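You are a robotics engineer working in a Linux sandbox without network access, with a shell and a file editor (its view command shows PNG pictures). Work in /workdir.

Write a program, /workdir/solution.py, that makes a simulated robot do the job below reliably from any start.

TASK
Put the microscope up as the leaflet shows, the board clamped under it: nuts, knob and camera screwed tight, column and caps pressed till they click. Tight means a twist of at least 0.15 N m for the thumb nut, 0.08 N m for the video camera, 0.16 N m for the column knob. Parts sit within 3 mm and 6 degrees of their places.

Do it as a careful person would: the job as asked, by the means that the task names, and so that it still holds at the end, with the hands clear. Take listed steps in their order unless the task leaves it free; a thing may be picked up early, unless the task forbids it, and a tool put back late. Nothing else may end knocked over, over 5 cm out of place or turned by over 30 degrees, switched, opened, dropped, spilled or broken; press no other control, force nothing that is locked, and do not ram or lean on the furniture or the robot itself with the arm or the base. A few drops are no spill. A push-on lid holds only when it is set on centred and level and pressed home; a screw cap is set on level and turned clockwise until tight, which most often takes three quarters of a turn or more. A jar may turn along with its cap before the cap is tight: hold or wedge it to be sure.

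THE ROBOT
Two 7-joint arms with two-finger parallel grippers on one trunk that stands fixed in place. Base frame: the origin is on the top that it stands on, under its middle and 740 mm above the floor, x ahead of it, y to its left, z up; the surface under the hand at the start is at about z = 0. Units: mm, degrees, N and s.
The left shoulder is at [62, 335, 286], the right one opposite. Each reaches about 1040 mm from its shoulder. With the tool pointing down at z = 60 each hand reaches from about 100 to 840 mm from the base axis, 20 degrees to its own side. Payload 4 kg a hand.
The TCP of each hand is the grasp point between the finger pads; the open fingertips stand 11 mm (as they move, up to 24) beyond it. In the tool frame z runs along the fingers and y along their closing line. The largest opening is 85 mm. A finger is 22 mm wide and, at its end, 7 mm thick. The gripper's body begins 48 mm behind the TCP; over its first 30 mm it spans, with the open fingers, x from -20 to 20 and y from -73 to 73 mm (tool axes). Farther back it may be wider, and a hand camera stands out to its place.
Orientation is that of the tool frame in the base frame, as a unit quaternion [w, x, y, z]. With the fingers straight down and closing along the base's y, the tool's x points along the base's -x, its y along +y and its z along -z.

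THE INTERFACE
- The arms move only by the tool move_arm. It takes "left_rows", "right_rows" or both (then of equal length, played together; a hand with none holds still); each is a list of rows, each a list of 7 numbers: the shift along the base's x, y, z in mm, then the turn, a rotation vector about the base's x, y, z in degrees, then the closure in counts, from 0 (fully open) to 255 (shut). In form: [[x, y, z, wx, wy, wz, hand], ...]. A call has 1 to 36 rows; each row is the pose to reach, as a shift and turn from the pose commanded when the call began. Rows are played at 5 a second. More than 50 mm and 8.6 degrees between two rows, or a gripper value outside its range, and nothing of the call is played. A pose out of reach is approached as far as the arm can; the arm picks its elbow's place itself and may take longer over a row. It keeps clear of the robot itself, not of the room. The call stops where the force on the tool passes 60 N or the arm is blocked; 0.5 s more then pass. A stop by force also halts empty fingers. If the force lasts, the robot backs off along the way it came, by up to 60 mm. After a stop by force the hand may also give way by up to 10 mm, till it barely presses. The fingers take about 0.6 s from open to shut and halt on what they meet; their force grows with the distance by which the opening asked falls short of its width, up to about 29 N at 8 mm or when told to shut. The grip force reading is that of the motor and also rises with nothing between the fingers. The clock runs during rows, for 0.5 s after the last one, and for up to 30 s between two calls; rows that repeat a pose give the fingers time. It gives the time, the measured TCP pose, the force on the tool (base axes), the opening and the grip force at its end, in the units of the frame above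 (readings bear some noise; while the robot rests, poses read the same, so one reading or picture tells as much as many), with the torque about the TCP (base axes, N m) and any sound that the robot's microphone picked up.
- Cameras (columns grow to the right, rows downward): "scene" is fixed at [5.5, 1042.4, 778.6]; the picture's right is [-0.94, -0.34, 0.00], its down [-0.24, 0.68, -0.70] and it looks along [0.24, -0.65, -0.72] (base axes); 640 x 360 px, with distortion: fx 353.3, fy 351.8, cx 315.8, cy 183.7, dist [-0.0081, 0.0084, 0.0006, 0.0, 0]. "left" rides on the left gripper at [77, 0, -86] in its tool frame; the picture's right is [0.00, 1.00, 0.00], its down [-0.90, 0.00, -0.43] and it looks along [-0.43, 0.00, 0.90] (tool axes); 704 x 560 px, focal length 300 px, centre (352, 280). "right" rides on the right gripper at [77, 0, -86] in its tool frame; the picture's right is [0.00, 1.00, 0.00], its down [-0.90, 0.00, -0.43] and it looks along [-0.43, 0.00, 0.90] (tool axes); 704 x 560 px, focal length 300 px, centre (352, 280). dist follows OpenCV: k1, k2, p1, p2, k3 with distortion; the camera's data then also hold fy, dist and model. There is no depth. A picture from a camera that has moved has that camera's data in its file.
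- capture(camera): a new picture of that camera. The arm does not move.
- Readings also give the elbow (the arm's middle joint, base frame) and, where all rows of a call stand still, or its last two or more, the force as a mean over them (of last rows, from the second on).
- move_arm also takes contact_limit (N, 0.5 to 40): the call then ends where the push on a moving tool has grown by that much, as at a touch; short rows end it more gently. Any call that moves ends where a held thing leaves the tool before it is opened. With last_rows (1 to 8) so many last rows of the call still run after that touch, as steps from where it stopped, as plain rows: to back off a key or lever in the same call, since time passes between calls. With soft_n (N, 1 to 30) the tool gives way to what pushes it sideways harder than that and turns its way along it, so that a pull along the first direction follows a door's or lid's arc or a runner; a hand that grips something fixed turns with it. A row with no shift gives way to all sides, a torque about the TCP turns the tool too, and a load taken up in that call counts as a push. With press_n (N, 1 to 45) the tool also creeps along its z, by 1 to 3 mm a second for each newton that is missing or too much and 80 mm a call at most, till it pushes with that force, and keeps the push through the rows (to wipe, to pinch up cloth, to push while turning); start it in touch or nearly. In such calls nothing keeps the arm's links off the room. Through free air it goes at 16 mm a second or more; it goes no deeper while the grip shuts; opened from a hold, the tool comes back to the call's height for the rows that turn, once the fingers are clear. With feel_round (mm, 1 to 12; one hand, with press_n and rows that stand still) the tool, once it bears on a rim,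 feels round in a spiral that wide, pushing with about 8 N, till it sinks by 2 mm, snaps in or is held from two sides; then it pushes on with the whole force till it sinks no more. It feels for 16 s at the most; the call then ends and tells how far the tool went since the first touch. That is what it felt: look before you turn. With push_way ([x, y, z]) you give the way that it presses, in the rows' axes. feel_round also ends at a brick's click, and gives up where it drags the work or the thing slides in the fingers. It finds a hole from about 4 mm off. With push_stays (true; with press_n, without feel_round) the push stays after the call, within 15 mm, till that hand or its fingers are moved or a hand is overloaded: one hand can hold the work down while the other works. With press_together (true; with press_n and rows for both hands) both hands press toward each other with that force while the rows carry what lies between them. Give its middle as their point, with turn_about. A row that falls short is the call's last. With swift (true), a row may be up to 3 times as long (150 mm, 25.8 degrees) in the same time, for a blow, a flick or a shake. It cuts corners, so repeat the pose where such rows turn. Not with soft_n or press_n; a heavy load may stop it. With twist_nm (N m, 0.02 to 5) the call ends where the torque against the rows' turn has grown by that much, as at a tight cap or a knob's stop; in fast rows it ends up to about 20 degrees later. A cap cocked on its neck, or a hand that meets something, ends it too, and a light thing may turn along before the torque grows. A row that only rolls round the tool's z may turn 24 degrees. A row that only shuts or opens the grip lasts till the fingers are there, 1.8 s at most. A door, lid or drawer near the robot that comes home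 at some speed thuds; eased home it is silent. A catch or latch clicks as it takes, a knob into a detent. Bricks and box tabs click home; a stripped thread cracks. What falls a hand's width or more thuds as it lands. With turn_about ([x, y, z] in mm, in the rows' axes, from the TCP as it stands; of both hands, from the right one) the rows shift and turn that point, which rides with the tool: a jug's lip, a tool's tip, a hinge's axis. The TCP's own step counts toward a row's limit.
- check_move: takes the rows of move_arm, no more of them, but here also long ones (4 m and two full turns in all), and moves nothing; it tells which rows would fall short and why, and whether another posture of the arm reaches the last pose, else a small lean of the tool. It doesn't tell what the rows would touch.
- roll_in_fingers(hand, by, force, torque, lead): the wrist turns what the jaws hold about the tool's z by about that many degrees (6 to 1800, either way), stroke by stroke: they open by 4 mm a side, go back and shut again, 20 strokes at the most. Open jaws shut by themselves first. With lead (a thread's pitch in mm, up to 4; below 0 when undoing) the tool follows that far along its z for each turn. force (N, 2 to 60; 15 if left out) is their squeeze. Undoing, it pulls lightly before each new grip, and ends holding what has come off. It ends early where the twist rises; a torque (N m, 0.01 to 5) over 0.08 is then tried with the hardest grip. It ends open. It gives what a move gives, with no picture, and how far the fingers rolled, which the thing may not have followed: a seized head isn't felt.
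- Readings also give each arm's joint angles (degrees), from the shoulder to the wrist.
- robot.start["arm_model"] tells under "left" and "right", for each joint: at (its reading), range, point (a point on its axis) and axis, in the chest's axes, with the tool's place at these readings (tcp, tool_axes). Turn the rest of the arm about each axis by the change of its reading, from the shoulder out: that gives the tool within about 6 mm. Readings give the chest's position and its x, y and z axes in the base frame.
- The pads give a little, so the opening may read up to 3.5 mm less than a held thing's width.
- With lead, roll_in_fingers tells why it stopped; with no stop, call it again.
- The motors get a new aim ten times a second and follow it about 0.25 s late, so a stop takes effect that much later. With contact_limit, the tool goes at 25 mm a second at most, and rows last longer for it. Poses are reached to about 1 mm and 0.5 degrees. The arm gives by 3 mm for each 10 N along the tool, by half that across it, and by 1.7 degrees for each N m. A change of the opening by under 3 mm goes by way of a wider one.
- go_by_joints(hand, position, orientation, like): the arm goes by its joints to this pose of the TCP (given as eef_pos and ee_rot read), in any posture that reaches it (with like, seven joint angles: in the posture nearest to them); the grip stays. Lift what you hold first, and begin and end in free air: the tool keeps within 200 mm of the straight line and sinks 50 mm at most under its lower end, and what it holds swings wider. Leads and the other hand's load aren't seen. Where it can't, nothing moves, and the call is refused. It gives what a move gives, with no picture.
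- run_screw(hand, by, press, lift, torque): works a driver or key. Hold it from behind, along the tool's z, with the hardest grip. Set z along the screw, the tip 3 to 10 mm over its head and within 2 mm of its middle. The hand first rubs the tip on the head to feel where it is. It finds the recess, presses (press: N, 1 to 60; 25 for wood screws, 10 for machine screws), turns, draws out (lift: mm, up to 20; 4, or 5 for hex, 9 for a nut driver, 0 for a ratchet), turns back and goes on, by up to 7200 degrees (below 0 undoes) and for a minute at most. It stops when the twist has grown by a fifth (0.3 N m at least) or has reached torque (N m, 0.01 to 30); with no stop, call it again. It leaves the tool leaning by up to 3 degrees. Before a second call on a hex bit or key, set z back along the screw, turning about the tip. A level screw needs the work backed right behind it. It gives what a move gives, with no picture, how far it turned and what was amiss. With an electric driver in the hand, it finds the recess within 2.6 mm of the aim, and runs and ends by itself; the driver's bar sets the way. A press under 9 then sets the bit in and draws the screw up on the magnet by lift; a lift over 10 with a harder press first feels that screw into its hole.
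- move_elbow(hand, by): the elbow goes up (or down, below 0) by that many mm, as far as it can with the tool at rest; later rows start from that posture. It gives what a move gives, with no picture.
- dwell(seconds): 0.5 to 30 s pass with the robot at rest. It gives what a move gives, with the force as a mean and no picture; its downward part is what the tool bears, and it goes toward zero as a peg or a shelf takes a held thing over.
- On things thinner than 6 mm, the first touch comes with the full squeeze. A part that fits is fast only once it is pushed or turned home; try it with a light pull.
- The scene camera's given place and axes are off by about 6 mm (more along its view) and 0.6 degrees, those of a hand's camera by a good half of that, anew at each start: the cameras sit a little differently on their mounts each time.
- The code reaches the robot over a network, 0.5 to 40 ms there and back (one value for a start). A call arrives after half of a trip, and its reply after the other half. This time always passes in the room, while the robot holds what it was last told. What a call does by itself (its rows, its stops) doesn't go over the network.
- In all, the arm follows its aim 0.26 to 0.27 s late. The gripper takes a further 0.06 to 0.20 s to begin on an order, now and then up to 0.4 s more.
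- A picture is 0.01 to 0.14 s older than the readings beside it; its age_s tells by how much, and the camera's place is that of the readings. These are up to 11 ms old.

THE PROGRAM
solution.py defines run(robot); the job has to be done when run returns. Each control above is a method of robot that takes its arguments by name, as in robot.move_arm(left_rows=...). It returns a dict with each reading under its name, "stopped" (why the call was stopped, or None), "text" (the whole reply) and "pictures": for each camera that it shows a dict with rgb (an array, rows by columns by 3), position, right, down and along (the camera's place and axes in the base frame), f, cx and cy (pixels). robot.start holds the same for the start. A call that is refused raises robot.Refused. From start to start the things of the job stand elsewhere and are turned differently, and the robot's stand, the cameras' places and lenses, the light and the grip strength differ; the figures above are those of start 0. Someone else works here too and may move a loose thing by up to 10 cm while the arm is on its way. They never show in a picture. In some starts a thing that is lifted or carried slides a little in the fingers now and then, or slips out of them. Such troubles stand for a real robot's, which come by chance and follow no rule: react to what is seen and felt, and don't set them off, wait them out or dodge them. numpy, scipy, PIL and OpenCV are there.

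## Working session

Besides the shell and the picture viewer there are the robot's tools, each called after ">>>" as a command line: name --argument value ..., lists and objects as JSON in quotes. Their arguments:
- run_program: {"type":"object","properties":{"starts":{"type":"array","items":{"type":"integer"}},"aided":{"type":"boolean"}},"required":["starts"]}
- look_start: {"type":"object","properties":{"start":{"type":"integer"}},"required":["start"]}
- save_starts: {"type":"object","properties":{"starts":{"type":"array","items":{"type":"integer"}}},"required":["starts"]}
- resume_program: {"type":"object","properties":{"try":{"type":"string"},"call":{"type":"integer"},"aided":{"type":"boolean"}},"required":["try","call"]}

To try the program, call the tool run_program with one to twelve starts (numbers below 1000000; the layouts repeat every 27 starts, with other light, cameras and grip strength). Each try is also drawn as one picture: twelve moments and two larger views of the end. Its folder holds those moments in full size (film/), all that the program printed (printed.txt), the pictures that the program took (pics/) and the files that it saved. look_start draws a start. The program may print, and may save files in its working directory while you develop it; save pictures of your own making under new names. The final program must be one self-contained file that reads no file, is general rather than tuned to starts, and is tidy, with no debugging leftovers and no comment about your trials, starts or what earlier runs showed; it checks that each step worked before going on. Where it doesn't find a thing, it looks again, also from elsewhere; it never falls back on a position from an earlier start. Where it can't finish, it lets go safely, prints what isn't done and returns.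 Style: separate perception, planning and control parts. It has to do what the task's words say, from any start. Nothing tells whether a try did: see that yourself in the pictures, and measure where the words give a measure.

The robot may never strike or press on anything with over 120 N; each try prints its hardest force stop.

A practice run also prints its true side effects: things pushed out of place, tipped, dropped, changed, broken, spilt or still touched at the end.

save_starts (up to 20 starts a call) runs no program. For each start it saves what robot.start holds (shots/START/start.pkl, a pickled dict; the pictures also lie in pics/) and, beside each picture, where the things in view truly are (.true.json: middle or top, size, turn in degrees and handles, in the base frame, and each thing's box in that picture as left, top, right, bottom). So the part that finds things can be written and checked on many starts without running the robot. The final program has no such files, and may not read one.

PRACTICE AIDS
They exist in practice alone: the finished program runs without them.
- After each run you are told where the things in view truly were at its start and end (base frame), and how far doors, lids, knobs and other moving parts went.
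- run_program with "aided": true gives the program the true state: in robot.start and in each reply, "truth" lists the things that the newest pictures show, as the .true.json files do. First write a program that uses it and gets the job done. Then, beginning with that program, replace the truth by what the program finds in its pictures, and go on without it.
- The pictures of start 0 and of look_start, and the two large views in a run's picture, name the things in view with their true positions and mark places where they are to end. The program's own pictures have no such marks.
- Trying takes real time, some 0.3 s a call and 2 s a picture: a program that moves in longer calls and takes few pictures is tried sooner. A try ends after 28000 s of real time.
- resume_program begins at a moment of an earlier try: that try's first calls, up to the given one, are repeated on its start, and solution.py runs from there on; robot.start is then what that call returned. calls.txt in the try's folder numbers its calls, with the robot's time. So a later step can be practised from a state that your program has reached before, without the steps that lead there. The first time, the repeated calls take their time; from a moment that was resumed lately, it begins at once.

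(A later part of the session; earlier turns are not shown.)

>>> run_program --starts '[1027,1028,1029,1032,1033,1038,1039,1040,1045,1047]'

```text
start 1027: the program ran to its end; ended at 2237 s after 1187 calls; force stops 0; side effects: none; picture: runs/040_start1027/film.png
truly, at the start (base frame, mm): microscope foot middle [300.0, 671.0, 20.0], turned 180.0 degrees; stage plate middle [250.0, 920.0, 6.0], turned -90.0 degrees; logic board middle [194.0, 1051.0, 15.0], turned -98.0 degrees; board clamp middle [310.0, 1147.0, 5.0], turned 37.0 degrees; column spacer middle [142.0, 690.0, 12.0], turned 73.0 degrees; board clamp middle [87.0, 926.0, 5.0], turned -6.0 degrees; column spacer middle [324.0, 1019.0, 12.0], turned 168.0 degrees; ring light middle [65.0, 549.0, 12.0], turned -44.0 degrees; lens arm middle [612.0, 439.0, 15.0], turned 114.0 degrees; zoom lens middle [250.0, 398.0, 38.0], turned 156.0 degrees; screen bracket middle [371.0, 462.0, 10.0], turned -58.0 degrees; small screen middle [477.0, 390.0, 55.0], turned -90.0 degrees; side lamp middle [335.0, 320.0, 8.0], turned -169.0 degrees; side lamp middle [454.0, 709.0, 8.0], turned 123.0 degrees; thumb nut middle [358.0, 1154.0, 7.0], turned -167.0 degrees; dimmer cap middle [404.0, 778.0, 8.0], turned -46.0 degrees
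truly, at the end (base frame, mm): microscope foot middle [297.0, 670.0, 20.0], turned 179.0 degrees; stage plate middle [298.0, 685.0, 20.0], turned 180.0 degrees; logic board middle [298.0, 685.0, 25.0], turned 180.0 degrees; board clamp middle [259.0, 685.0, 27.0], turned 180.0 degrees; ring light middle [297.0, 657.0, 79.0], turned 179.0 degrees; lens arm middle [297.0, 654.0, 106.0], turned 179.0 degrees; zoom lens middle [297.0, 685.0, 111.0], turned -166.0 degrees; screen bracket middle [247.0, 615.0, 155.0], turned 179.0 degrees; small screen middle [207.0, 616.0, 195.0], turned 180.0 degrees; side lamp middle [228.0, 686.0, 51.0], turned 179.0 degrees; side lamp middle [366.0, 684.0, 51.0], turned -1.0 degrees; thumb nut middle [339.0, 684.0, 38.0], turned -165.0 degrees; dimmer cap middle [225.0, 728.0, 22.0], turned 11.0 degrees; thumb nut middle [255.0, 685.0, 38.0], turned 142.0 degrees; dimmer cap middle [369.0, 726.0, 22.0], turned -60.0 degrees; video camera middle [297.0, 687.0, 165.0], turned -49.0 degrees
stage plate: done
logic board: done
right board clamp: done
left board clamp: done
right thumb nut: done
left thumb nut: done
right dimmer cap: the fingers didn't get hold of the part
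right dimmer cap: done
left dimmer cap: the part lies differently than it was seen
left dimmer cap: done
column: the left arm has no clear way
column: done
lower spacer: done
ring light: done
lens arm: done
upper spacer: done
screen bracket: done
column knob: done
zoom lens: done
video camera: done
right side lamp: done
left side lamp: done
screen: done
The microscope is put up.

start 1028: the program ran to its end; ended at 2236 s after 1214 calls; force stops 0; side effects: none; picture: runs/040_start1028/film.png
truly, at the start (base frame, mm): microscope foot middle [266.0, -186.0, 20.0], turned -92.0 degrees; stage plate middle [263.0, 34.0, 6.0], turned -92.0 degrees; logic board middle [222.0, 163.0, 15.0], turned -90.0 degrees; board clamp middle [102.0, 7.0, 5.0], turned -34.0 degrees; column spacer middle [477.0, 214.0, 12.0], turned 135.0 degrees; board clamp middle [77.0, 57.0, 5.0], turned -83.0 degrees; column spacer middle [555.0, 102.0, 12.0], turned 132.0 degrees; ring light middle [207.0, -364.0, 12.0], turned 116.0 degrees; lens arm middle [380.0, -425.0, 15.0], turned -150.0 degrees; screen bracket middle [412.0, -137.0, 10.0], turned -96.0 degrees; small screen middle [477.0, -510.0, 55.0], turned -90.0 degrees; side lamp middle [194.0, -512.0, 9.0], turned 60.0 degrees; side lamp middle [482.0, -90.0, 8.0], turned 63.0 degrees; thumb nut middle [391.0, 142.0, 7.0], turned 76.0 degrees; dimmer cap middle [329.0, 112.0, 8.0], turned -128.0 degrees; thumb nut middle [440.0, 279.0, 7.0], turned -113.0 degrees
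truly, at the end (base frame, mm): microscope foot middle [265.0, -186.0, 20.0], turned -92.0 degrees; stage plate middle [250.0, -186.0, 20.0], turned -91.0 degrees; logic board middle [251.0, -186.0, 25.0], turned -91.0 degrees; board clamp middle [250.0, -224.0, 27.0], turned -91.0 degrees; column spacer middle [320.0, -187.0, 134.0], turned 89.0 degrees; board clamp middle [252.0, -148.0, 27.0], turned 89.0 degrees; column spacer middle [320.0, -188.0, 56.0], turned 88.0 degrees; ring light middle [278.0, -187.0, 79.0], turned -92.0 degrees; lens arm middle [281.0, -187.0, 106.0], turned -92.0 degrees; zoom lens middle [250.0, -186.0, 111.0], turned -145.0 degrees; screen bracket middle [319.0, -237.0, 155.0], turned -92.0 degrees; small screen middle [317.0, -278.0, 195.0], turned -91.0 degrees; side lamp middle [252.0, -117.0, 51.0], turned 88.0 degrees; side lamp middle [249.0, -255.0, 51.0], turned -92.0 degrees; thumb nut middle [251.0, -144.0, 38.0], turned 16.0 degrees; dimmer cap middle [210.0, -113.0, 22.0], turned -130.0 degrees
stage plate: done
logic board: done
right board clamp: done
left board clamp: done
right thumb nut: done
left thumb nut: done
right dimmer cap: done
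left dimmer cap: done
column: done
lower spacer: done
ring light: done
lens arm: done
upper spacer: done
screen bracket: done
column knob: done
zoom lens: done
video camera: done
right side lamp: done
left side lamp: done
screen: done
The microscope is put up.

start 1029: the program ran to its end; ended at 452 s after 222 calls; force stops 0; side effects: none; picture: runs/040_start1029/film.png
truly, at the start (base frame, mm): microscope foot middle [310.0, -137.0, 20.0], turned -50.0 degrees; stage plate middle [157.0, -26.0, 6.0], turned -60.0 degrees; logic board middle [38.0, 105.0, 15.0], turned -20.0 degrees; board clamp middle [241.0, 23.0, 5.0], turned -41.0 degrees; column spacer middle [120.0, -156.0, 12.0], turned -157.0 degrees; board clamp middle [309.0, 65.0, 5.0], turned 119.0 degrees; column spacer middle [7.0, -97.0, 12.0], turned -105.0 degrees; ring light middle [404.0, -285.0, 12.0], turned 127.0 degrees; lens arm middle [520.0, -352.0, 15.0], turned -39.0 degrees; zoom lens middle [430.0, -452.0, 38.0], turned 82.0 degrees; screen bracket middle [566.0, -228.0, 10.0], turned -45.0 degrees; small screen middle [705.0, -257.0, 55.0], turned -47.0 degrees; side lamp middle [496.0, -65.0, 8.0], turned 152.0 degrees; side lamp middle [472.0, -135.0, 8.0], turned 25.0 degrees; thumb nut middle [381.0, -19.0, 7.0], turned 69.0 degrees; dimmer cap middle [84.0, 242.0, 8.0], turned -50.0 degrees
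truly, at the end (base frame, mm): microscope foot middle [310.0, -137.0, 20.0], turned -50.0 degrees; stage plate middle [298.0, -145.0, 20.0], turned -50.0 degrees; logic board middle [43.0, 128.0, 7.0], turned -19.0 degrees; board clamp middle [241.0, 23.0, 5.0], turned -41.0 degrees; column spacer middle [120.0, -156.0, 12.0], turned -157.0 degrees; board clamp middle [309.0, 65.0, 5.0], turned 119.0 degrees; column spacer middle [7.0, -97.0, 12.0], turned -105.0 degrees; ring light middle [404.0, -285.0, 12.0], turned 127.0 degrees; lens arm middle [520.0, -352.0, 15.0], turned -39.0 degrees; zoom lens middle [430.0, -452.0, 38.0], turned 82.0 degrees; screen bracket middle [566.0, -228.0, 10.0], turned -45.0 degrees; small screen middle [705.0, -257.0, 55.0], turned -47.0 degrees; side lamp middle [496.0, -65.0, 8.0], turned 152.0 degrees; side lamp middle [472.0, -135.0, 8.0], turned 25.0 degrees; thumb nut middle [381.0, -19.0, 7.0], turned 69.0 degrees; dimmer cap middle [84.0, 242.0, 8.0], turned -50.0 degrees
stage plate: done
logic board: the fingers didn't get hold of the part
logic board: the part lies differently than it was seen
logic board: the fingers didn't get hold of the part
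logic board: the fingers didn't get hold of the part
logic board: the fingers didn't get hold of the part
logic board: the fingers didn't get hold of the part
logic board: the part lies differently than it was seen
logic board: the fingers didn't get hold of the part
logic board: the fingers didn't get hold of the part
logic board: the fingers didn't get hold of the part
logic board: the part lies differently than it was seen
logic board: the part lies differently than it was seen
logic board: the part lies differently than it was seen
logic board: the part lies differently than it was seen
Giving up: the logic board couldn't be fitted.
Not done: logic board, right board clamp, left board clamp, right thumb nut, left thumb nut, right dimmer cap, left dimmer cap, column, lower spacer, ring light, lens arm, upper spacer, screen bracket, column knob, zoom lens, video camera, right side lamp, left side lamp, screen.

start 1032: the program ran to its end; ended at 6515 s after 3036 calls; force stops 0; side effects: none; picture: runs/040_start1032/film.png
truly, at the start (base frame, mm): microscope foot middle [202.0, -75.0, 20.0], turned -129.0 degrees; stage plate middle [208.0, 124.0, 6.0], turned 173.0 degrees; logic board middle [265.0, 214.0, 15.0], turned -96.0 degrees; board clamp middle [456.0, -91.0, 5.0], turned 61.0 degrees; column spacer middle [80.0, 194.0, 12.0], turned 65.0 degrees; board clamp middle [454.0, -24.0, 5.0], turned 43.0 degrees; column spacer middle [244.0, 369.0, 12.0], turned -84.0 degrees; ring light middle [253.0, -252.0, 12.0], turned -98.0 degrees; lens arm middle [286.0, -350.0, 15.0], turned -90.0 degrees; zoom lens middle [361.0, -517.0, 38.0], turned -176.0 degrees; screen bracket middle [384.0, -329.0, 10.0], turned -89.0 degrees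; small screen middle [463.0, -418.0, 55.0], turned -90.0 degrees; side lamp middle [361.0, -456.0, 8.0], turned -66.0 degrees; side lamp middle [275.0, -434.0, 8.0], turned 17.0 degrees; thumb nut middle [519.0, 332.0, 7.0], turned -68.0 degrees; dimmer cap middle [357.0, -73.0, 8.0], turned -70.0 degrees
truly, at the end (base frame, mm): microscope foot middle [203.0, -74.0, 20.0], turned -129.0 degrees; stage plate middle [192.0, -64.0, 20.0], turned -130.0 degrees; logic board middle [192.0, -64.0, 25.0], turned -130.0 degrees; column spacer middle [246.0, -109.0, 56.0], turned 51.0 degrees; board clamp middle [167.0, -94.0, 27.0], turned -130.0 degrees; column spacer middle [246.0, -109.0, 134.0], turned -129.0 degrees; ring light middle [213.0, -82.0, 79.0], turned -129.0 degrees; lens arm middle [215.0, -84.0, 106.0], turned -129.0 degrees; zoom lens middle [192.0, -65.0, 111.0], turned 132.0 degrees; screen bracket middle [215.0, -147.0, 155.0], turned -129.0 degrees; small screen middle [188.0, -178.0, 195.0], turned -129.0 degrees; side lamp middle [147.0, -120.0, 52.0], turned -129.0 degrees; side lamp middle [162.0, -117.0, 40.0], turned -114.0 degrees; thumb nut middle [165.0, -97.0, 38.0], turned -158.0 degrees; dimmer cap middle [113.0, -94.0, 22.0], turned -48.0 degrees; thumb nut middle [218.0, -32.0, 38.0], turned 171.0 degrees
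stage plate: done
logic board: done
right board clamp: done
left board clamp: the fingers didn't get hold of the part
left board clamp: the part lies differently than it was seen
left board clamp: done
right thumb nut: the thumb nut slipped out of the fingers
right thumb nut: done
left thumb nut: done
right dimmer cap: done
left dimmer cap: done
column: done
lower spacer: done
ring light: done
lens arm: done
upper spacer: done
screen bracket: done
column knob: done
zoom lens: the zoom lens slipped out of the fingers
zoom lens: done
video camera: done
right side lamp: the part doesn't go into its place
right side lamp: the part isn't to be seen in its place
right side lamp: done
left side lamp: no hand can bring the part to its place
screen: done
left side lamp: no hand can bring the part to its place
left side lamp: no hand can bring the part to its place
left side lamp: no hand can bring the part to its place
Giving up: the side lamp isn't to be found.
Not done: left side lamp.

start 1033: the program ran to its end; ended at 1999 s after 1078 calls; force stops 0; side effects: none; picture: runs/040_start1033/film.png
truly, at the start (base frame, mm): microscope foot middle [217.0, 94.0, 20.0], turned 90.0 degrees; stage plate middle [220.0, 302.0, 6.0], turned 11.0 degrees; logic board middle [265.0, 413.0, 15.0], turned -60.0 degrees; board clamp middle [357.0, 351.0, 5.0], turned 46.0 degrees; column spacer middle [319.0, 299.0, 12.0], turned 175.0 degrees; board clamp middle [216.0, 513.0, 5.0], turned -112.0 degrees; ring light middle [250.0, -111.0, 12.0], turned -84.0 degrees; lens arm middle [111.0, -80.0, 15.0], turned -94.0 degrees; zoom lens middle [358.0, -274.0, 38.0], turned -115.0 degrees; screen bracket middle [372.0, -64.0, 10.0], turned -87.0 degrees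; small screen middle [458.0, -220.0, 55.0], turned -95.0 degrees; side lamp middle [403.0, 183.0, 9.0], turned -125.0 degrees; side lamp middle [512.0, -159.0, 8.0], turned -179.0 degrees; thumb nut middle [337.0, 67.0, 7.0], turned 46.0 degrees; dimmer cap middle [426.0, 544.0, 8.0], turned -76.0 degrees; thumb nut middle [462.0, 264.0, 7.0], turned 73.0 degrees
truly, at the end (base frame, mm): microscope foot middle [216.0, 95.0, 20.0], turned 91.0 degrees; stage plate middle [231.0, 96.0, 20.0], turned 91.0 degrees; logic board middle [230.0, 96.0, 25.0], turned 91.0 degrees; board clamp middle [230.0, 134.0, 27.0], turned 90.0 degrees; column spacer middle [161.0, 94.0, 134.0], turned 91.0 degrees; board clamp middle [231.0, 57.0, 27.0], turned -89.0 degrees; column spacer middle [161.0, 94.0, 56.0], turned 91.0 degrees; ring light middle [203.0, 95.0, 79.0], turned 91.0 degrees; lens arm middle [200.0, 94.0, 106.0], turned 91.0 degrees; zoom lens middle [231.0, 95.0, 111.0], turned -108.0 degrees; screen bracket middle [161.0, 143.0, 155.0], turned 91.0 degrees; small screen middle [161.0, 184.0, 195.0], turned 91.0 degrees; side lamp middle [230.0, 164.0, 51.0], turned 91.0 degrees; side lamp middle [232.0, 26.0, 51.0], turned -89.0 degrees; thumb nut middle [230.0, 137.0, 38.0], turned 44.0 degrees; dimmer cap middle [274.0, 24.0, 22.0], turned -148.0 degrees
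stage plate: done
logic board: done
right board clamp: done
left board clamp: done
right thumb nut: done
left thumb nut: done
right dimmer cap: the fingers didn't get hold of the part
right dimmer cap: the part lies differently than it was seen
right dimmer cap: done
left dimmer cap: done
column: done
lower spacer: done
ring light: done
lens arm: done
upper spacer: done
screen bracket: done
column knob: done
zoom lens: done
video camera: done
right side lamp: done
left side lamp: done
screen: done
The microscope is put up.

start 1038: the program ran to its end; ended at 2133 s after 1169 calls; force stops 0; side effects: none; picture: runs/040_start1038/film.png
truly, at the start (base frame, mm): microscope foot middle [330.0, 159.0, 20.0], turned 3.0 degrees; stage plate middle [369.0, 327.0, 6.0], turned -144.0 degrees; logic board middle [252.0, 455.0, 15.0], turned -84.0 degrees; board clamp middle [344.0, 550.0, 5.0], turned -7.0 degrees; column spacer middle [477.0, 115.0, 12.0], turned 73.0 degrees; board clamp middle [176.0, 336.0, 5.0], turned -52.0 degrees; column spacer middle [108.0, 187.0, 12.0], turned 149.0 degrees; ring light middle [259.0, -27.0, 12.0], turned 169.0 degrees; lens arm middle [271.0, -189.0, 15.0], turned -81.0 degrees; zoom lens middle [148.0, -250.0, 38.0], turned 137.0 degrees; screen bracket middle [365.0, -112.0, 10.0], turned 92.0 degrees; small screen middle [467.0, -215.0, 55.0], turned -90.0 degrees; side lamp middle [156.0, -127.0, 9.0], turned 168.0 degrees; side lamp middle [252.0, -302.0, 8.0], turned 14.0 degrees; dimmer cap middle [329.0, 439.0, 8.0], turned 17.0 degrees; thumb nut middle [158.0, 269.0, 7.0], turned -122.0 degrees
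truly, at the end (base frame, mm): microscope foot middle [330.0, 159.0, 20.0], turned 3.0 degrees; stage plate middle [332.0, 145.0, 20.0], turned -177.0 degrees; logic board middle [332.0, 145.0, 25.0], turned 2.0 degrees; board clamp middle [369.0, 146.0, 27.0], turned 2.0 degrees; column spacer middle [328.0, 214.0, 56.0], turned -177.0 degrees; column spacer middle [328.0, 214.0, 134.0], turned -177.0 degrees; ring light middle [330.0, 172.0, 79.0], turned 3.0 degrees; lens arm middle [330.0, 175.0, 106.0], turned 3.0 degrees; zoom lens middle [331.0, 144.0, 111.0], turned 122.0 degrees; screen bracket middle [377.0, 216.0, 155.0], turned 3.0 degrees; small screen middle [417.0, 217.0, 195.0], turned 3.0 degrees; side lamp middle [400.0, 147.0, 51.0], turned 3.0 degrees; side lamp middle [262.0, 141.0, 51.0], turned -177.0 degrees; thumb nut middle [289.0, 142.0, 38.0], turned -77.0 degrees; dimmer cap middle [261.0, 99.0, 22.0], turned -114.0 degrees; thumb nut middle [373.0, 146.0, 38.0], turned -88.0 degrees
stage plate: done
logic board: done
right board clamp: done
left board clamp: done
right thumb nut: done
left thumb nut: done
right dimmer cap: done
left dimmer cap: done
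column: done
lower spacer: done
ring light: done
lens arm: done
upper spacer: done
screen bracket: done
column knob: done
zoom lens: done
video camera: done
right side lamp: done
left side lamp: done
screen: done
The microscope is put up.

start 1039: the program ran to its end; ended at 2652 s after 1412 calls; force stops 0; side effects: none; picture: runs/040_start1039/film.png
truly, at the start (base frame, mm): microscope foot middle [178.0, 11.0, 20.0], turned 1.0 degrees; stage plate middle [321.0, 269.0, 6.0], turned 170.0 degrees; logic board middle [217.0, 241.0, 15.0], turned -91.0 degrees; board clamp middle [362.0, 182.0, 5.0], turned 54.0 degrees; column spacer middle [97.0, 184.0, 12.0], turned 68.0 degrees; board clamp middle [228.0, 160.0, 5.0], turned -88.0 degrees; ring light middle [152.0, -291.0, 12.0], turned 5.0 degrees; lens arm middle [222.0, -157.0, 15.0], turned -82.0 degrees; zoom lens middle [285.0, -336.0, 38.0], turned 62.0 degrees; screen bracket middle [324.0, -159.0, 10.0], turned 95.0 degrees; small screen middle [427.0, -360.0, 55.0], turned -90.0 degrees; side lamp middle [494.0, -410.0, 8.0], turned 172.0 degrees; side lamp middle [412.0, -207.0, 11.0], turned -93.0 degrees; thumb nut middle [372.0, 33.0, 7.0], turned -157.0 degrees; dimmer cap middle [478.0, 266.0, 8.0], turned 87.0 degrees; thumb nut middle [465.0, 399.0, 7.0], turned 99.0 degrees
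truly, at the end (base frame, mm): microscope foot middle [179.0, 10.0, 20.0], turned 2.0 degrees; stage plate middle [180.0, -5.0, 20.0], turned -177.0 degrees; logic board middle [180.0, -5.0, 25.0], turned 3.0 degrees; board clamp middle [218.0, -4.0, 27.0], turned 3.0 degrees; column spacer middle [176.0, 65.0, 56.0], turned 2.0 degrees; board clamp middle [141.0, -7.0, 27.0], turned -177.0 degrees; column spacer middle [176.0, 65.0, 134.0], turned -178.0 degrees; ring light middle [178.0, 22.0, 80.0], turned 2.0 degrees; lens arm middle [178.0, 25.0, 106.0], turned 2.0 degrees; zoom lens middle [179.0, -6.0, 111.0], turned -62.0 degrees; screen bracket middle [225.0, 67.0, 155.0], turned 2.0 degrees; small screen middle [266.0, 68.0, 195.0], turned 2.0 degrees; side lamp middle [248.0, -3.0, 51.0], turned 2.0 degrees; side lamp middle [110.0, -8.0, 51.0], turned -178.0 degrees; thumb nut middle [221.0, -3.0, 38.0], turned 178.0 degrees; dimmer cap middle [253.0, -44.0, 22.0], turned 32.0 degrees
stage plate: the stage plate slipped out of the fingers
stage plate: done
logic board: done
right board clamp: done
left board clamp: done
right thumb nut: done
left thumb nut: the thumb nut slipped out of the fingers
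left thumb nut: done
right dimmer cap: done
left dimmer cap: done
column: done
lower spacer: done
ring light: done
lens arm: done
upper spacer: done
screen bracket: done
column knob: done
zoom lens: done
video camera: done
right side lamp: done
left side lamp: done
right side lamp: done
screen: done
The microscope is put up.

start 1040: the program ran to its end; ended at 2570 s after 1369 calls; force stops 0; side effects: none; picture: runs/040_start1040/film.png
truly, at the start (base frame, mm): microscope foot middle [255.0, 145.0, 20.0], turned 170.0 degrees; stage plate middle [288.0, 323.0, 6.0], turned 51.0 degrees; logic board middle [151.0, 465.0, 15.0], turned -102.0 degrees; board clamp middle [109.0, 541.0, 5.0], turned -167.0 degrees; column spacer middle [544.0, 466.0, 12.0], turned 45.0 degrees; board clamp middle [147.0, 345.0, 5.0], turned 103.0 degrees; column spacer middle [415.0, 54.0, 12.0], turned 109.0 degrees; ring light middle [277.0, -22.0, 12.0], turned -99.0 degrees; lens arm middle [204.0, -140.0, 15.0], turned -86.0 degrees; zoom lens middle [84.0, -88.0, 38.0], turned -61.0 degrees; screen bracket middle [408.0, -51.0, 10.0], turned -99.0 degrees; small screen middle [477.0, -210.0, 55.0], turned -90.0 degrees; side lamp middle [591.0, -160.0, 8.0], turned -25.0 degrees; side lamp middle [302.0, -259.0, 9.0], turned -110.0 degrees; thumb nut middle [436.0, 159.0, 7.0], turned -125.0 degrees; dimmer cap middle [476.0, 71.0, 8.0], turned 95.0 degrees
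truly, at the end (base frame, mm): microscope foot middle [256.0, 146.0, 20.0], turned 169.0 degrees; stage plate middle [259.0, 162.0, 20.0], turned -11.0 degrees; board clamp middle [221.0, 169.0, 27.0], turned 169.0 degrees; board clamp middle [297.0, 154.0, 27.0], turned -11.0 degrees; ring light middle [254.0, 134.0, 80.0], turned 169.0 degrees; lens arm middle [253.0, 131.0, 106.0], turned 169.0 degrees; zoom lens middle [259.0, 161.0, 111.0], turned 49.0 degrees; screen bracket middle [198.0, 102.0, 155.0], turned 169.0 degrees; small screen middle [158.0, 109.0, 195.0], turned 169.0 degrees; side lamp middle [327.0, 148.0, 51.0], turned -11.0 degrees; side lamp middle [191.0, 174.0, 51.0], turned 169.0 degrees; thumb nut middle [217.0, 169.0, 38.0], turned -129.0 degrees; dimmer cap middle [196.0, 216.0, 22.0], turned 149.0 degrees; thumb nut middle [300.0, 154.0, 38.0], turned -148.0 degrees; dimmer cap middle [337.0, 189.0, 22.0], turned -83.0 degrees; video camera middle [259.0, 162.0, 165.0], turned 47.0 degrees
stage plate: done
logic board: the logic board slipped out of the fingers
logic board: done
right board clamp: done
left board clamp: done
right thumb nut: done
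left thumb nut: done
right dimmer cap: done
left dimmer cap: done
column: done
lower spacer: the part doesn't go into its place
lower spacer: done
ring light: done
lens arm: done
upper spacer: done
screen bracket: done
column knob: done
zoom lens: done
video camera: done
right side lamp: done
left side lamp: done
screen: done
The microscope is put up.

start 1045: the program ran to its end; ended at 2646 s after 1335 calls; force stops 0; side effects: none; picture: runs/040_start1045/film.png
truly, at the start (base frame, mm): microscope foot middle [332.0, -155.0, 20.0], turned -40.0 degrees; stage plate middle [154.0, -228.0, 6.0], turned -163.0 degrees; logic board middle [146.0, 56.0, 15.0], turned -48.0 degrees; board clamp middle [129.0, -69.0, 5.0], turned -45.0 degrees; column spacer middle [294.0, 219.0, 12.0], turned -127.0 degrees; board clamp middle [354.0, 244.0, 5.0], turned 98.0 degrees; column spacer middle [38.0, 244.0, 12.0], turned -55.0 degrees; ring light middle [473.0, -308.0, 12.0], turned -62.0 degrees; lens arm middle [508.0, -524.0, 15.0], turned 57.0 degrees; zoom lens middle [608.0, -430.0, 38.0], turned -11.0 degrees; screen bracket middle [637.0, -366.0, 10.0], turned 139.0 degrees; small screen middle [694.0, -243.0, 55.0], turned -44.0 degrees; side lamp middle [492.0, -60.0, 9.0], turned -90.0 degrees; side lamp middle [545.0, -210.0, 8.0], turned 42.0 degrees; thumb nut middle [276.0, 53.0, 7.0], turned -72.0 degrees; dimmer cap middle [147.0, 174.0, 8.0], turned -53.0 degrees
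truly, at the end (base frame, mm): microscope foot middle [331.0, -156.0, 20.0], turned -40.0 degrees; stage plate middle [321.0, -168.0, 20.0], turned 140.0 degrees; logic board middle [321.0, -168.0, 25.0], turned -40.0 degrees; column spacer middle [366.0, -114.0, 134.0], turned 140.0 degrees; board clamp middle [291.0, -143.0, 27.0], turned 140.0 degrees; column spacer middle [366.0, -114.0, 56.0], turned 140.0 degrees; ring light middle [339.0, -146.0, 79.0], turned -40.0 degrees; lens arm middle [341.0, -144.0, 106.0], turned -40.0 degrees; zoom lens middle [321.0, -168.0, 111.0], turned 16.0 degrees; screen bracket middle [404.0, -145.0, 155.0], turned -40.0 degrees; small screen middle [434.0, -172.0, 195.0], turned -40.0 degrees; side lamp middle [268.0, -123.0, 51.0], turned 140.0 degrees; side lamp middle [374.0, -212.0, 51.0], turned -40.0 degrees; thumb nut middle [289.0, -140.0, 38.0], turned -124.0 degrees; dimmer cap middle [239.0, -153.0, 22.0], turned -86.0 degrees; thumb nut middle [353.0, -194.0, 38.0], turned -17.0 degrees
stage plate: done
logic board: done
right board clamp: done
left board clamp: done
right thumb nut: done
left thumb nut: done
right dimmer cap: done
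left dimmer cap: done
column: done
lower spacer: the part doesn't go into its place
lower spacer: done
ring light: the ring light slipped out of the fingers
ring light: done
lens arm: done
upper spacer: the column spacer slipped out of the fingers
upper spacer: done
screen bracket: done
column knob: done
zoom lens: done
video camera: done
right side lamp: done
left side lamp: the fingers didn't get hold of the part
left side lamp: done
screen: done
The microscope is put up.

start 1047: the program ran to its end; ended at 2490 s after 1225 calls; force stops 0; side effects: none; picture: runs/040_start1047/film.png
truly, at the start (base frame, mm): microscope foot middle [264.0, -166.0, 20.0], turned -68.0 degrees; stage plate middle [66.0, -62.0, 6.0], turned 43.0 degrees; logic board middle [104.0, 87.0, 15.0], turned -42.0 degrees; board clamp middle [34.0, -158.0, 5.0], turned 159.0 degrees; column spacer middle [215.0, 91.0, 12.0], turned -67.0 degrees; board clamp middle [251.0, 269.0, 5.0], turned -91.0 degrees; column spacer middle [1.0, 193.0, 12.0], turned 92.0 degrees; ring light middle [428.0, -20.0, 12.0], turned -157.0 degrees; lens arm middle [676.0, -403.0, 15.0], turned 137.0 degrees; zoom lens middle [555.0, -419.0, 38.0], turned 105.0 degrees; screen bracket middle [626.0, -335.0, 10.0], turned -135.0 degrees; small screen middle [698.0, -236.0, 55.0], turned -45.0 degrees; side lamp middle [776.0, -189.0, 8.0], turned -81.0 degrees; side lamp middle [360.0, -411.0, 8.0], turned -92.0 degrees; thumb nut middle [121.0, 168.0, 7.0], turned 18.0 degrees; dimmer cap middle [-13.0, 104.0, 8.0], turned -160.0 degrees
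truly, at the end (base frame, mm): microscope foot middle [265.0, -163.0, 20.0], turned -67.0 degrees; stage plate middle [251.0, -169.0, 20.0], turned 113.0 degrees; logic board middle [251.0, -169.0, 25.0], turned -67.0 degrees; board clamp middle [265.0, -204.0, 27.0], turned -67.0 degrees; column spacer middle [315.0, -142.0, 56.0], turned -67.0 degrees; board clamp middle [236.0, -134.0, 27.0], turned 112.0 degrees; column spacer middle [315.0, -142.0, 134.0], turned -67.0 degrees; ring light middle [276.0, -159.0, 79.0], turned -67.0 degrees; lens arm middle [279.0, -158.0, 106.0], turned -67.0 degrees; zoom lens middle [251.0, -170.0, 111.0], turned 55.0 degrees; screen bracket middle [335.0, -187.0, 155.0], turned -67.0 degrees; small screen middle [350.0, -225.0, 195.0], turned -67.0 degrees; side lamp middle [224.0, -105.0, 51.0], turned 113.0 degrees; side lamp middle [278.0, -233.0, 51.0], turned -67.0 degrees; thumb nut middle [235.0, -130.0, 38.0], turned -27.0 degrees; dimmer cap middle [184.0, -119.0, 22.0], turned -168.0 degrees
stage plate: done
logic board: done
right board clamp: done
left board clamp: done
right thumb nut: done
left thumb nut: the thumb nut slipped out of the fingers
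left thumb nut: done
right dimmer cap: done
left dimmer cap: done
column: done
lower spacer: done
ring light: done
lens arm: done
upper spacer: done
screen bracket: done
column knob: done
zoom lens: done
video camera: done
right side lamp: done
left side lamp: done
screen: done
The microscope is put up.
```

```bash
cd /workdir; ls runs/040_start1029 runs/040_start1029/pics | head -120 | tr '\n' ' '; echo; sed -n '55,125p' runs/040_start1029/calls.txt | cut -c1-220
```

```text
runs/040_start1029: calls.txt film film.png pics printed.txt solution.py  runs/040_start1029/pics: 000_left.json 000_left.png 000_right.json 000_right.png 000_scene.json 000_scene.png 016_right.json 016_right.png 018_right.json 018_right.png 021_right.json 021_right.png 023_right.json 023_right.png 026_right.json 026_right.png 028_right.json 028_right.png 030_right.json 030_right.png 033_right.json 033_right.png 035_right.json 035_right.png 037_right.json 037_right.png 040_right.json 040_right.png 054_left.json 054_left.png 056_left.json 056_left.png 059_left.json 059_left.png 061_left.json 061_left.png 063_left.json 063_left.png 067_left.json 067_left.png 082_left.json 082_left.png 100_left.json 100_left.png 115_right.json 115_right.png 130_right.json 130_right.png 133_right.json 133_right.png 147_right.json 147_right.png 166_right.json 166_right.png 181_right.json 181_right.png 193_right.json 193_right.png 196_right.json 196_right.png 210_right.json 210_right.png 223_right.json 223_right.png 239_right.json 239_right.png 245_right.json 245_right.png 250_right.json 250_right.png 255_right.json 255_right.png 
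55 137.2 s move_arm
56 138.2 s move_arm
57 138.9 s move_arm
58 140.3 s move_arm
59 141.8 s move_arm
60 144.7 s move_arm
61 146.2 s go_by_joints
62 148.3 s go_by_joints
63 149.3 s go_by_joints
64 149.3 s capture
65 150.5 s move_arm
66 151.9 s move_arm
67 152.6 s move_arm
68 153.4 s move_arm
69 154.2 s move_arm
70 154.9 s move_arm
71 155.7 s move_arm
72 156.4 s move_arm
73 157.2 s move_arm
74 159.7 s move_arm
75 161.1 s move_arm
76 163.2 s move_arm
77 165.0 s move_arm
78 165.9 s move_arm
79 168.3 s move_arm
80 168.3 s capture
81 170.6 s go_by_joints
82 175.3 s go_by_joints
83 179.9 s go_by_joints
84 184.3 s go_by_joints
85 189.7 s go_by_joints
86 190.4 s move_arm
87 193.2 s go_by_joints
88 195.9 s go_by_joints
89 198.6 s go_by_joints
90 201.3 s go_by_joints
91 201.3 s capture
92 202.6 s move_arm
93 203.3 s move_arm
94 206.9 s move_arm
95 207.7 s move_arm
96 208.4 s move_arm
97 209.8 s move_arm
98 210.9 s move_arm
99 212.5 s move_arm
100 214.8 s move_arm
101 217.1 s move_arm
102 222.3 s go_by_joints
103 227.5 s go_by_joints
104 227.5 s capture
105 228.6 s move_arm
106 230.0 s go_by_joints
107 230.1 s capture
108 231.9 s move_arm
109 232.7 s move_arm
110 236.2 s move_arm
111 237.0 s move_arm
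112 238.1 s move_arm
113 239.8 s move_arm
114 241.4 s move_arm
115 243.7 s move_arm
116 245.2 s move_arm
117 250.8 s go_by_joints
118 256.5 s go_by_joints
119 256.5 s capture
120 257.8 s move_arm
121 258.6 s move_arm
122 262.1 s move_arm
123 262.9 s move_arm
124 263.6 s move_arm
125 264.4 s move_arm
```

```bash
cd /workdir; cat src/45_skills.py src/40_control.py
```

```text
def close_in(arm, tool, width):
    """Moves the open fingers round a part and shuts them; whether they have hold of it."""
    arm.glide(tool @ shift(z=-STAND_OFF + 8))
    arm.glide(tool @ shift(z=-4), WALK, contact_limit=TOUCH)
    if not arm.stopped:
        arm.settle(tool @ shift(z=-4), 0.5)
        arm.glide(tool, CREEP, contact_limit=TOUCH)
    if not arm.stopped and gap(arm.pose, tool)[0] > 2:
        arm.glide(tool, CREEP, contact_limit=TOUCH)
    return gap(arm.pose, tool)[0] < 2.5 and arm.shut_on(width)


def withdraw(arm, opening):
    """Lets go and draws the fingers back along their length."""
    arm.open_to(opening)
    arm.glide(arm.pose @ shift(z=-STAND_OFF), 8.0)


def lift_out(arm, travel):
    """Lifts what the hand holds clear of its berth; whether it came free."""
    start = arm.pose
    for _ in range(3):
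        arm.glide(shift(z=travel + HOVER) @ start, WALK, contact_limit=9.0)
        if not arm.stopped:
            return True
    return False


def likeliest_hole(taps):
    """Where a chamfered hole lies, to judge by the places round its mouth at which taps ended."""
    holes = lattice(np.arange(-6, 6.1, 0.5), np.arange(-6, 6.1, 0.5))
    off = length(holes[:, None] - taps[:, :2])
    rims = taps[:, 2] + 1.6 * np.maximum(3.2 - off, 0)
    misfits = (len(taps) * rims.var(1) / 0.8 ** 2 + (rims.mean(1) / 2.0) ** 2
               + 6 * np.exp(-(off / 0.9) ** 2).sum(1) + (length(holes) / 2.2) ** 2)
    return holes[misfits.argmin()]


def tap_in(arm, mouth):
    """Seeks a hole by light taps with a part that would swing if it were rubbed on the rim."""
    taps = []
    for _ in range(14):
        arm.rise(mouth[2, 3] - 8 - arm.pose[2, 3], CREEP, contact_limit=TOUCH)
        taps.append((arm.pose - mouth)[:3, 3])
        heights = np.array(taps)[:, 2]
        in_chamfer = heights[-3:].max() < heights.max() - 2.6
        if not arm.stopped or heights[-1] < -6 or in_chamfer:
            return True
        arm.play([shift(z=2 - min(heights[-1], -1)) @ arm.pose])
        over = shift(*likeliest_hole(np.array(taps)), (arm.pose - mouth)[2, 3]) @ mouth
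        arm.glide(over)
        arm.settle(over, 0.6)
    return False


def lower_into(arm, seat, travel, feel):
    """Lowers the tool to its seat, giving way sideways. Gives the height at which it ends.

    With feel, a part that bears on a rim is tapped or rubbed round on it to find the hole."""
    def height():
        return arm.pose[2, 3] - seat[2, 3]

    arm.glide(shift(z=travel + 20) @ seat)
    arm.glide(shift(z=travel + 5) @ seat, WALK, contact_limit=TOUCH)
    if not arm.stopped:
        arm.settle(shift(z=travel + 5) @ seat)
    hanging, tries, shaky = arm.force, 8, arm.part.kind.wobble > 1
    if feel and shaky and not tap_in(arm, shift(z=travel) @ seat):
        return height()
    for level, pace in ((travel - 6, CREEP), (6, WALK), (-MISSED - 3, CREEP)):
        while height() > level + 2 and tries:
            give = np.clip(0.15 * (arm.force - hanging)[:2], -1, 1) * bool(arm.stopped)
            before = height()
            arm.glide(shift(*give, level - before) @ arm.pose, CREEP if arm.stopped else pace,
                      contact_limit=TOUCH)
            tries -= 1
            if arm.clicked or arm.stopped and (height() < SEATED or not feel):
                return height()
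            if arm.stopped and before - height() < 1:
                on_rim = height() > max(travel - 16, travel / 2, 2 * SEATED) and not shaky
                arm.press(FEELING, **{"feel_round": 4} if on_rim else {})
                arm.ease()
                if arm.clicked or height() < SEATED or before - height() < 1.5:
                    return height()
    return height()


def press_home(arm):
    """Presses harder and harder until the part clicks; whether it did."""
    for force in (16.0, 24.0, 34.0):
        if not arm.clicked:
            arm.press(force, 8)
    return arm.clicked


def holds_fast(arm):
    """Whether what the fingers hold stands a light pull."""
    seat = arm.pose
    arm.rise(7.0, 0.7, contact_limit=TOUCH + 1)
    fast = bool(arm.stopped) or arm.pose[2, 3] < seat[2, 3] + 3.5
    arm.glide(seat, CREEP)
    return fast


def start_thread(arm, axis, stroke, thread):
    """Turns a part on to its thread. Gives the turns made, or zero if it hasn't caught.

    On a loose counterpart it is pressed level before and after, since a pull would tell nothing."""
    push = max(4.0, thread.press / 2)
    if thread.press:
        arm.press(push)
    turned = -arm.swing(axis, -stroke, twist_nm=thread.twist_after(0), **pressing(push))
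    if thread.press:
        arm.press(thread.press)
    arm.ease()
    return turned / 360 if turned > stroke / 2 and (thread.press or holds_fast(arm)) else 0.0


def screw_down(arm, axis, tool, stance, width, thread, turns):
    """Turns a part on, stroke by stroke, until it has stood the twist twice in a row.

    Gives whether it did, and the turns that the part has made in all."""
    most, stops, push = max(turns, thread.turns) + 2, 0, pressing(thread.press)
    while stops < 2 and turns < most and arm.shut_on(width):
        if thread.press:
            arm.press(thread.press)
        stroke = stance.stroke / (2 if stops else 1)
        turns -= arm.swing(axis, -stroke, thread.depth_after(stroke / 360),
                           twist_nm=thread.twist_after(turns), **push) / 360
        stops = stops + 1 if "torque" in arm.stopped else 0
        if stops == 2:
            arm.swing(axis, -REBOUND, **push)
        elif arm.stopped and not stops:
            most = turns
        if thread.press:
            arm.ease()
        arm.open_to(stance.opening)
        start = shift(z=-thread.depth_after(turns)) @ tool
        arm.swing(axis, heading((start @ inverse(arm.pose))[:3, 0]), arm.pose[2, 3] - start[2, 3])
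        arm.settle(start, 0.6)
    return stops == 2 and turns > thread.turns - 1.2, turns


def let_down(arm):
    """Lowers what the hand holds until it touches something, and lets go."""
    for _ in range(5):
        arm.rise(-100.0, WALK, contact_limit=TOUCH)
        if arm.stopped:
            break
    withdraw(arm, arm.opening + 16)


# ======================================================================================
# Control
# ======================================================================================

TOUCH = 3.5                 # N, the push that counts as a touch
CREEP, WALK = 1.2, 4.0      # mm in a row
FEELING = 8.0               # N, the push while a part feels for its hole
SEATED = 2.0                # a part that stops within this of its place has arrived
MISSED = 10.0               # one that sinks this far below its place has gone past it
REBOUND = 10.0              # how far the hand swings back after a stop by twist
SHUT = 255


class Trouble(Exception):
    """Something went wrong that a new try may mend."""


class Refusal(Trouble):
    """The robot wouldn't make a move."""


class NoWay(Trouble):
    """A step can't be done as things stand."""


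class Moved(Trouble):
    """Something has to be planned anew, as it stands differently than it was seen."""


class DeadEnd(Exception):
    """The job can't be finished."""


class Lost(Trouble):
    """A part isn't where it was thought to be."""

    def __init__(self, part, message):
        super().__init__(message)
        self.part = part


class Arm:
    """One arm and its gripper. Every motion is reckoned from the pose that was last read."""

    def __init__(self, robot, hand):
        self.robot, self.hand, self.closure = robot, hand, 0
        self.part, self.grasp, self.clicked = None, None, False
        self.note(robot.start)

    def note(self, reply):
        read = {name: np.array(reply[f"{self.hand}_{name}"], float)
                for name in ("eef_pos", "ee_rot", "joint angles", "force", "opening")}
        self.pose = shift(*read["eef_pos"])
        self.pose[:3, :3] = Rotation.from_quat(np.roll(read["ee_rot"], -1)).as_matrix()
        self.joints, self.force = read["joint angles"], read["force"]
        self.opening = float(np.clip(read["opening"], 0, WIDE_OPEN))
        self.stopped, self.heard = reply.get("stopped") or "", str(reply.get("heard") or "")

    def call(self, control, **arguments):
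        try:
            self.note(control(**arguments))
        except self.robot.Refused as refusal:
            raise Refusal(f"a move of the {self.hand} arm was refused: {refusal}") from None
        if "snap" in self.heard or "click" in self.heard or "pop" in self.heard:
            self.clicked = not self.heard.rstrip("']. ").endswith("pop")
        if self.part:
            self.part.pose = self.pose @ inverse(self.grasp.tool)
            if self.opening < 0.4 * self.grasp.width:
                part, self.part = self.part, None
                raise Lost(part, f"the {part.kind.name} slipped out of the fingers")

    def play(self, targets, **options):
        """Moves through tool poses, one for each row."""
        targets = np.array(targets)
        rows = np.c_[targets[:, :3, 3] - self.pose[:3, 3],
                     turn_vector(targets @ inverse(self.pose))]
        rows = [[*row, self.closure] for row in rows.round(3).tolist()]
        self.call(self.robot.move_arm, **{f"{self.hand}_rows": rows}, **options)

    def toward(self, target, share):
        """The pose that lies a share of the straight way to a target."""
        way, swing = (target - self.pose)[:3, 3], turn_vector(target @ inverse(self.pose))
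        return shift(*share * way) @ turned_about(self.pose[:3, 3], share * swing) @ self.pose

    def glide(self, target, pace=20.0, **options):
        """Moves in a straight line, by about so many mm in a row."""
        distance, angle = gap(self.pose, target)
        count = int(np.clip(np.ceil(max(distance / pace, angle / 6.0)), 1, 36))
        self.play([self.toward(target, (row + 1) / count) for row in range(count)], **options)

    def rise(self, by, pace=20.0, **options):
        self.glide(shift(z=by) @ self.pose, pace, **options)

    def settle(self, target, within=0.35):
        """Takes out what the joints' friction has left of the way to a pose."""
        for leeway in np.linspace(within, 2 * within, 8):
            distance = length((target - self.pose)[:3, 3] * (1, 1, 0.4))
            if max(distance, gap(self.pose, target)[1]) < leeway:
                return
            self.play([self.toward(target, 0.65)])

    def reach(self, joints):
        """Goes to a posture by the joints; where that is refused, along the same way by rows."""
        tool = chain(self.hand, joints)[2]
        orientation = np.roll(Rotation.from_matrix(tool[:3, :3]).as_quat(), 1)
        try:
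            self.call(self.robot.go_by_joints, hand=self.hand, like=joints.tolist(),
                      position=tool[:3, 3].tolist(), orientation=orientation.tolist())
        except Refusal:
            if is_flipped(joints) != is_flipped(self.joints):
                return False
            tools = chain(self.hand, between(self.joints, joints, 2.0))[2]
            for first in range(1, len(tools), 36):
                self.play(tools[first:first + 36])
                if self.stopped or gap(self.pose, tools[first:first + 36][-1])[0] > 10:
                    return False
        return not self.stopped

    def follow(self, route):
        """Goes from posture to posture, and a little way back where it can't go on."""
        for joints in route:
            start = self.pose
            if not self.reach(joints):
                self.glide(self.toward(start, min(1.0, 30 / max(*gap(self.pose, start), 1))))
                return False
        return True

    def swing(self, axis, angle, sink=0.0, **options):
        """Turns anticlockwise round the z axis of a frame; gives the angle that was reached."""
        start = inverse(axis) @ self.pose
        shares = np.linspace(0, 1, int(abs(angle) / 8.4) + 2)[1:]
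        self.play([axis @ shift(z=-sink * share) @ spin(angle * share) @ start for share in shares],
                  **options)
        return heading((inverse(axis) @ self.pose @ inverse(start))[:3, 0])

    def press(self, force, rows=6, **options):
        self.play([self.pose] * rows, **pressing(force), **options)

    def ease(self):
        """Takes a push off, so that the hand doesn't spring forward as it opens."""
        self.press(1.0)

    def open_to(self, opening):
        self.part, self.closure = None, int(np.clip(3 * (WIDE_OPEN - opening), 0, SHUT))
        self.play([self.pose])

    def shut_on(self, width):
        """Shuts the fingers; whether they hold something of that width."""
        self.closure = SHUT
        self.play([self.pose])
        if self.opening > width + 1:
            self.play([self.pose] * 3)
        return -5.0 < self.opening - width < 2.5


def pressing(force):
    return {"press_n": force, "push_way": [0, 0, -1]} if force else {}


class Body:
    """Both arms and the cameras, and the room that they move in. One arm works at a time."""

    def __init__(self, robot):
        self.robot = robot
        self.arms = {hand: Arm(robot, hand) for hand in HANDS}
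        self.cameras = {name: Camera() for name in ("scene", *HANDS)}
        self.first_views = [self.view_of(name, picture)
                            for name, picture in robot.start["pictures"].items()]
        self.room = Room(Table(self.first_views), [Thing(ROBOT_STAND, np.eye(4))])

    def view_of(self, name, picture):
        camera = self.cameras[name]
        view = view_without_robot(picture, camera, self.arms.values(), self.arms.get(name))
        if camera.table_colour is None:
            camera.table_colour = table_colour_in([view])
        view.find_table()
        return view

    def look(self, arm):
        return self.view_of(arm.hand, self.robot.capture(camera=arm.hand)["pictures"][arm.hand])

    def obstacles(self, arm):
        return Obstacles(self.room, arm.hand, self.arms[OTHER[arm.hand]].joints, [arm.part])

    def travel(self, arm, joints):
        """Goes to a posture, by other routes if one fails; whether it got there."""
        obstacles = self.obstacles(arm)
        load = load_of(arm.part.kind, arm.grasp) if arm.part else NO_LOAD
        for skipped in (0, 4, 8):
            route = Router(obstacles, arm.joints, joints, arm.opening, load).route(skipped)
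            if route is not None and arm.follow(route):
                return True
        return False

    def go(self, arm, tool, like):
        """Brings the tool to a pose, in the posture nearest to the given one."""
        if not self.travel(arm, posture(arm.hand, tool, is_flipped(like))):
            raise Trouble(f"the {arm.hand} arm has no clear way")

    def stand_off(self, arm, tool, stance):
        """Brings the empty hand before a pose, its fingers wide open if there is room for that."""
        tool = tool @ shift(z=-STAND_OFF)
        roomy = self.obstacles(arm).room_for_hand(np.array([arm.pose, tool]), WIDE_OPEN).min() > 6
        arm.open_to(WIDE_OPEN if roomy else min(arm.opening, stance.opening))
        self.go(arm, tool, stance.joints)

    def has_room(self, arm, joints):
        """Which of some postures an arm can take with ample room round it."""
        room = Obstacles(self.room, arm.hand, without=[arm.part]).room_for_arm(joints, WIDE_OPEN)
        return (room > 16) & (slack(joints).min(-1) > 0)

    def visit(self, arm, joints):
        """Goes to a posture if there is room for it; whether it did."""
        return self.has_room(arm, joints[None])[0] and self.travel(arm, joints)

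    def is_parked(self, arm):
        return length(chain(arm.hand, PARKED)[2][:, :3, 3] - arm.pose[:3, 3]).min() < 20

    def park(self, arm):
        if not (self.is_parked(arm) or any(self.visit(arm, joints) for joints in PARKED)):
            raise Trouble(f"the {arm.hand} arm can't get out of the way")

    def use(self, hand):
        self.park(self.arms[OTHER[hand]])
        return self.arms[hand]

    def tolls(self):
        """The cost of using each hand."""
        return {hand: 0.5 * self.is_parked(arm) + 6.0 * (not self.cameras[hand].calibrated)
                for hand, arm in self.arms.items()}
```

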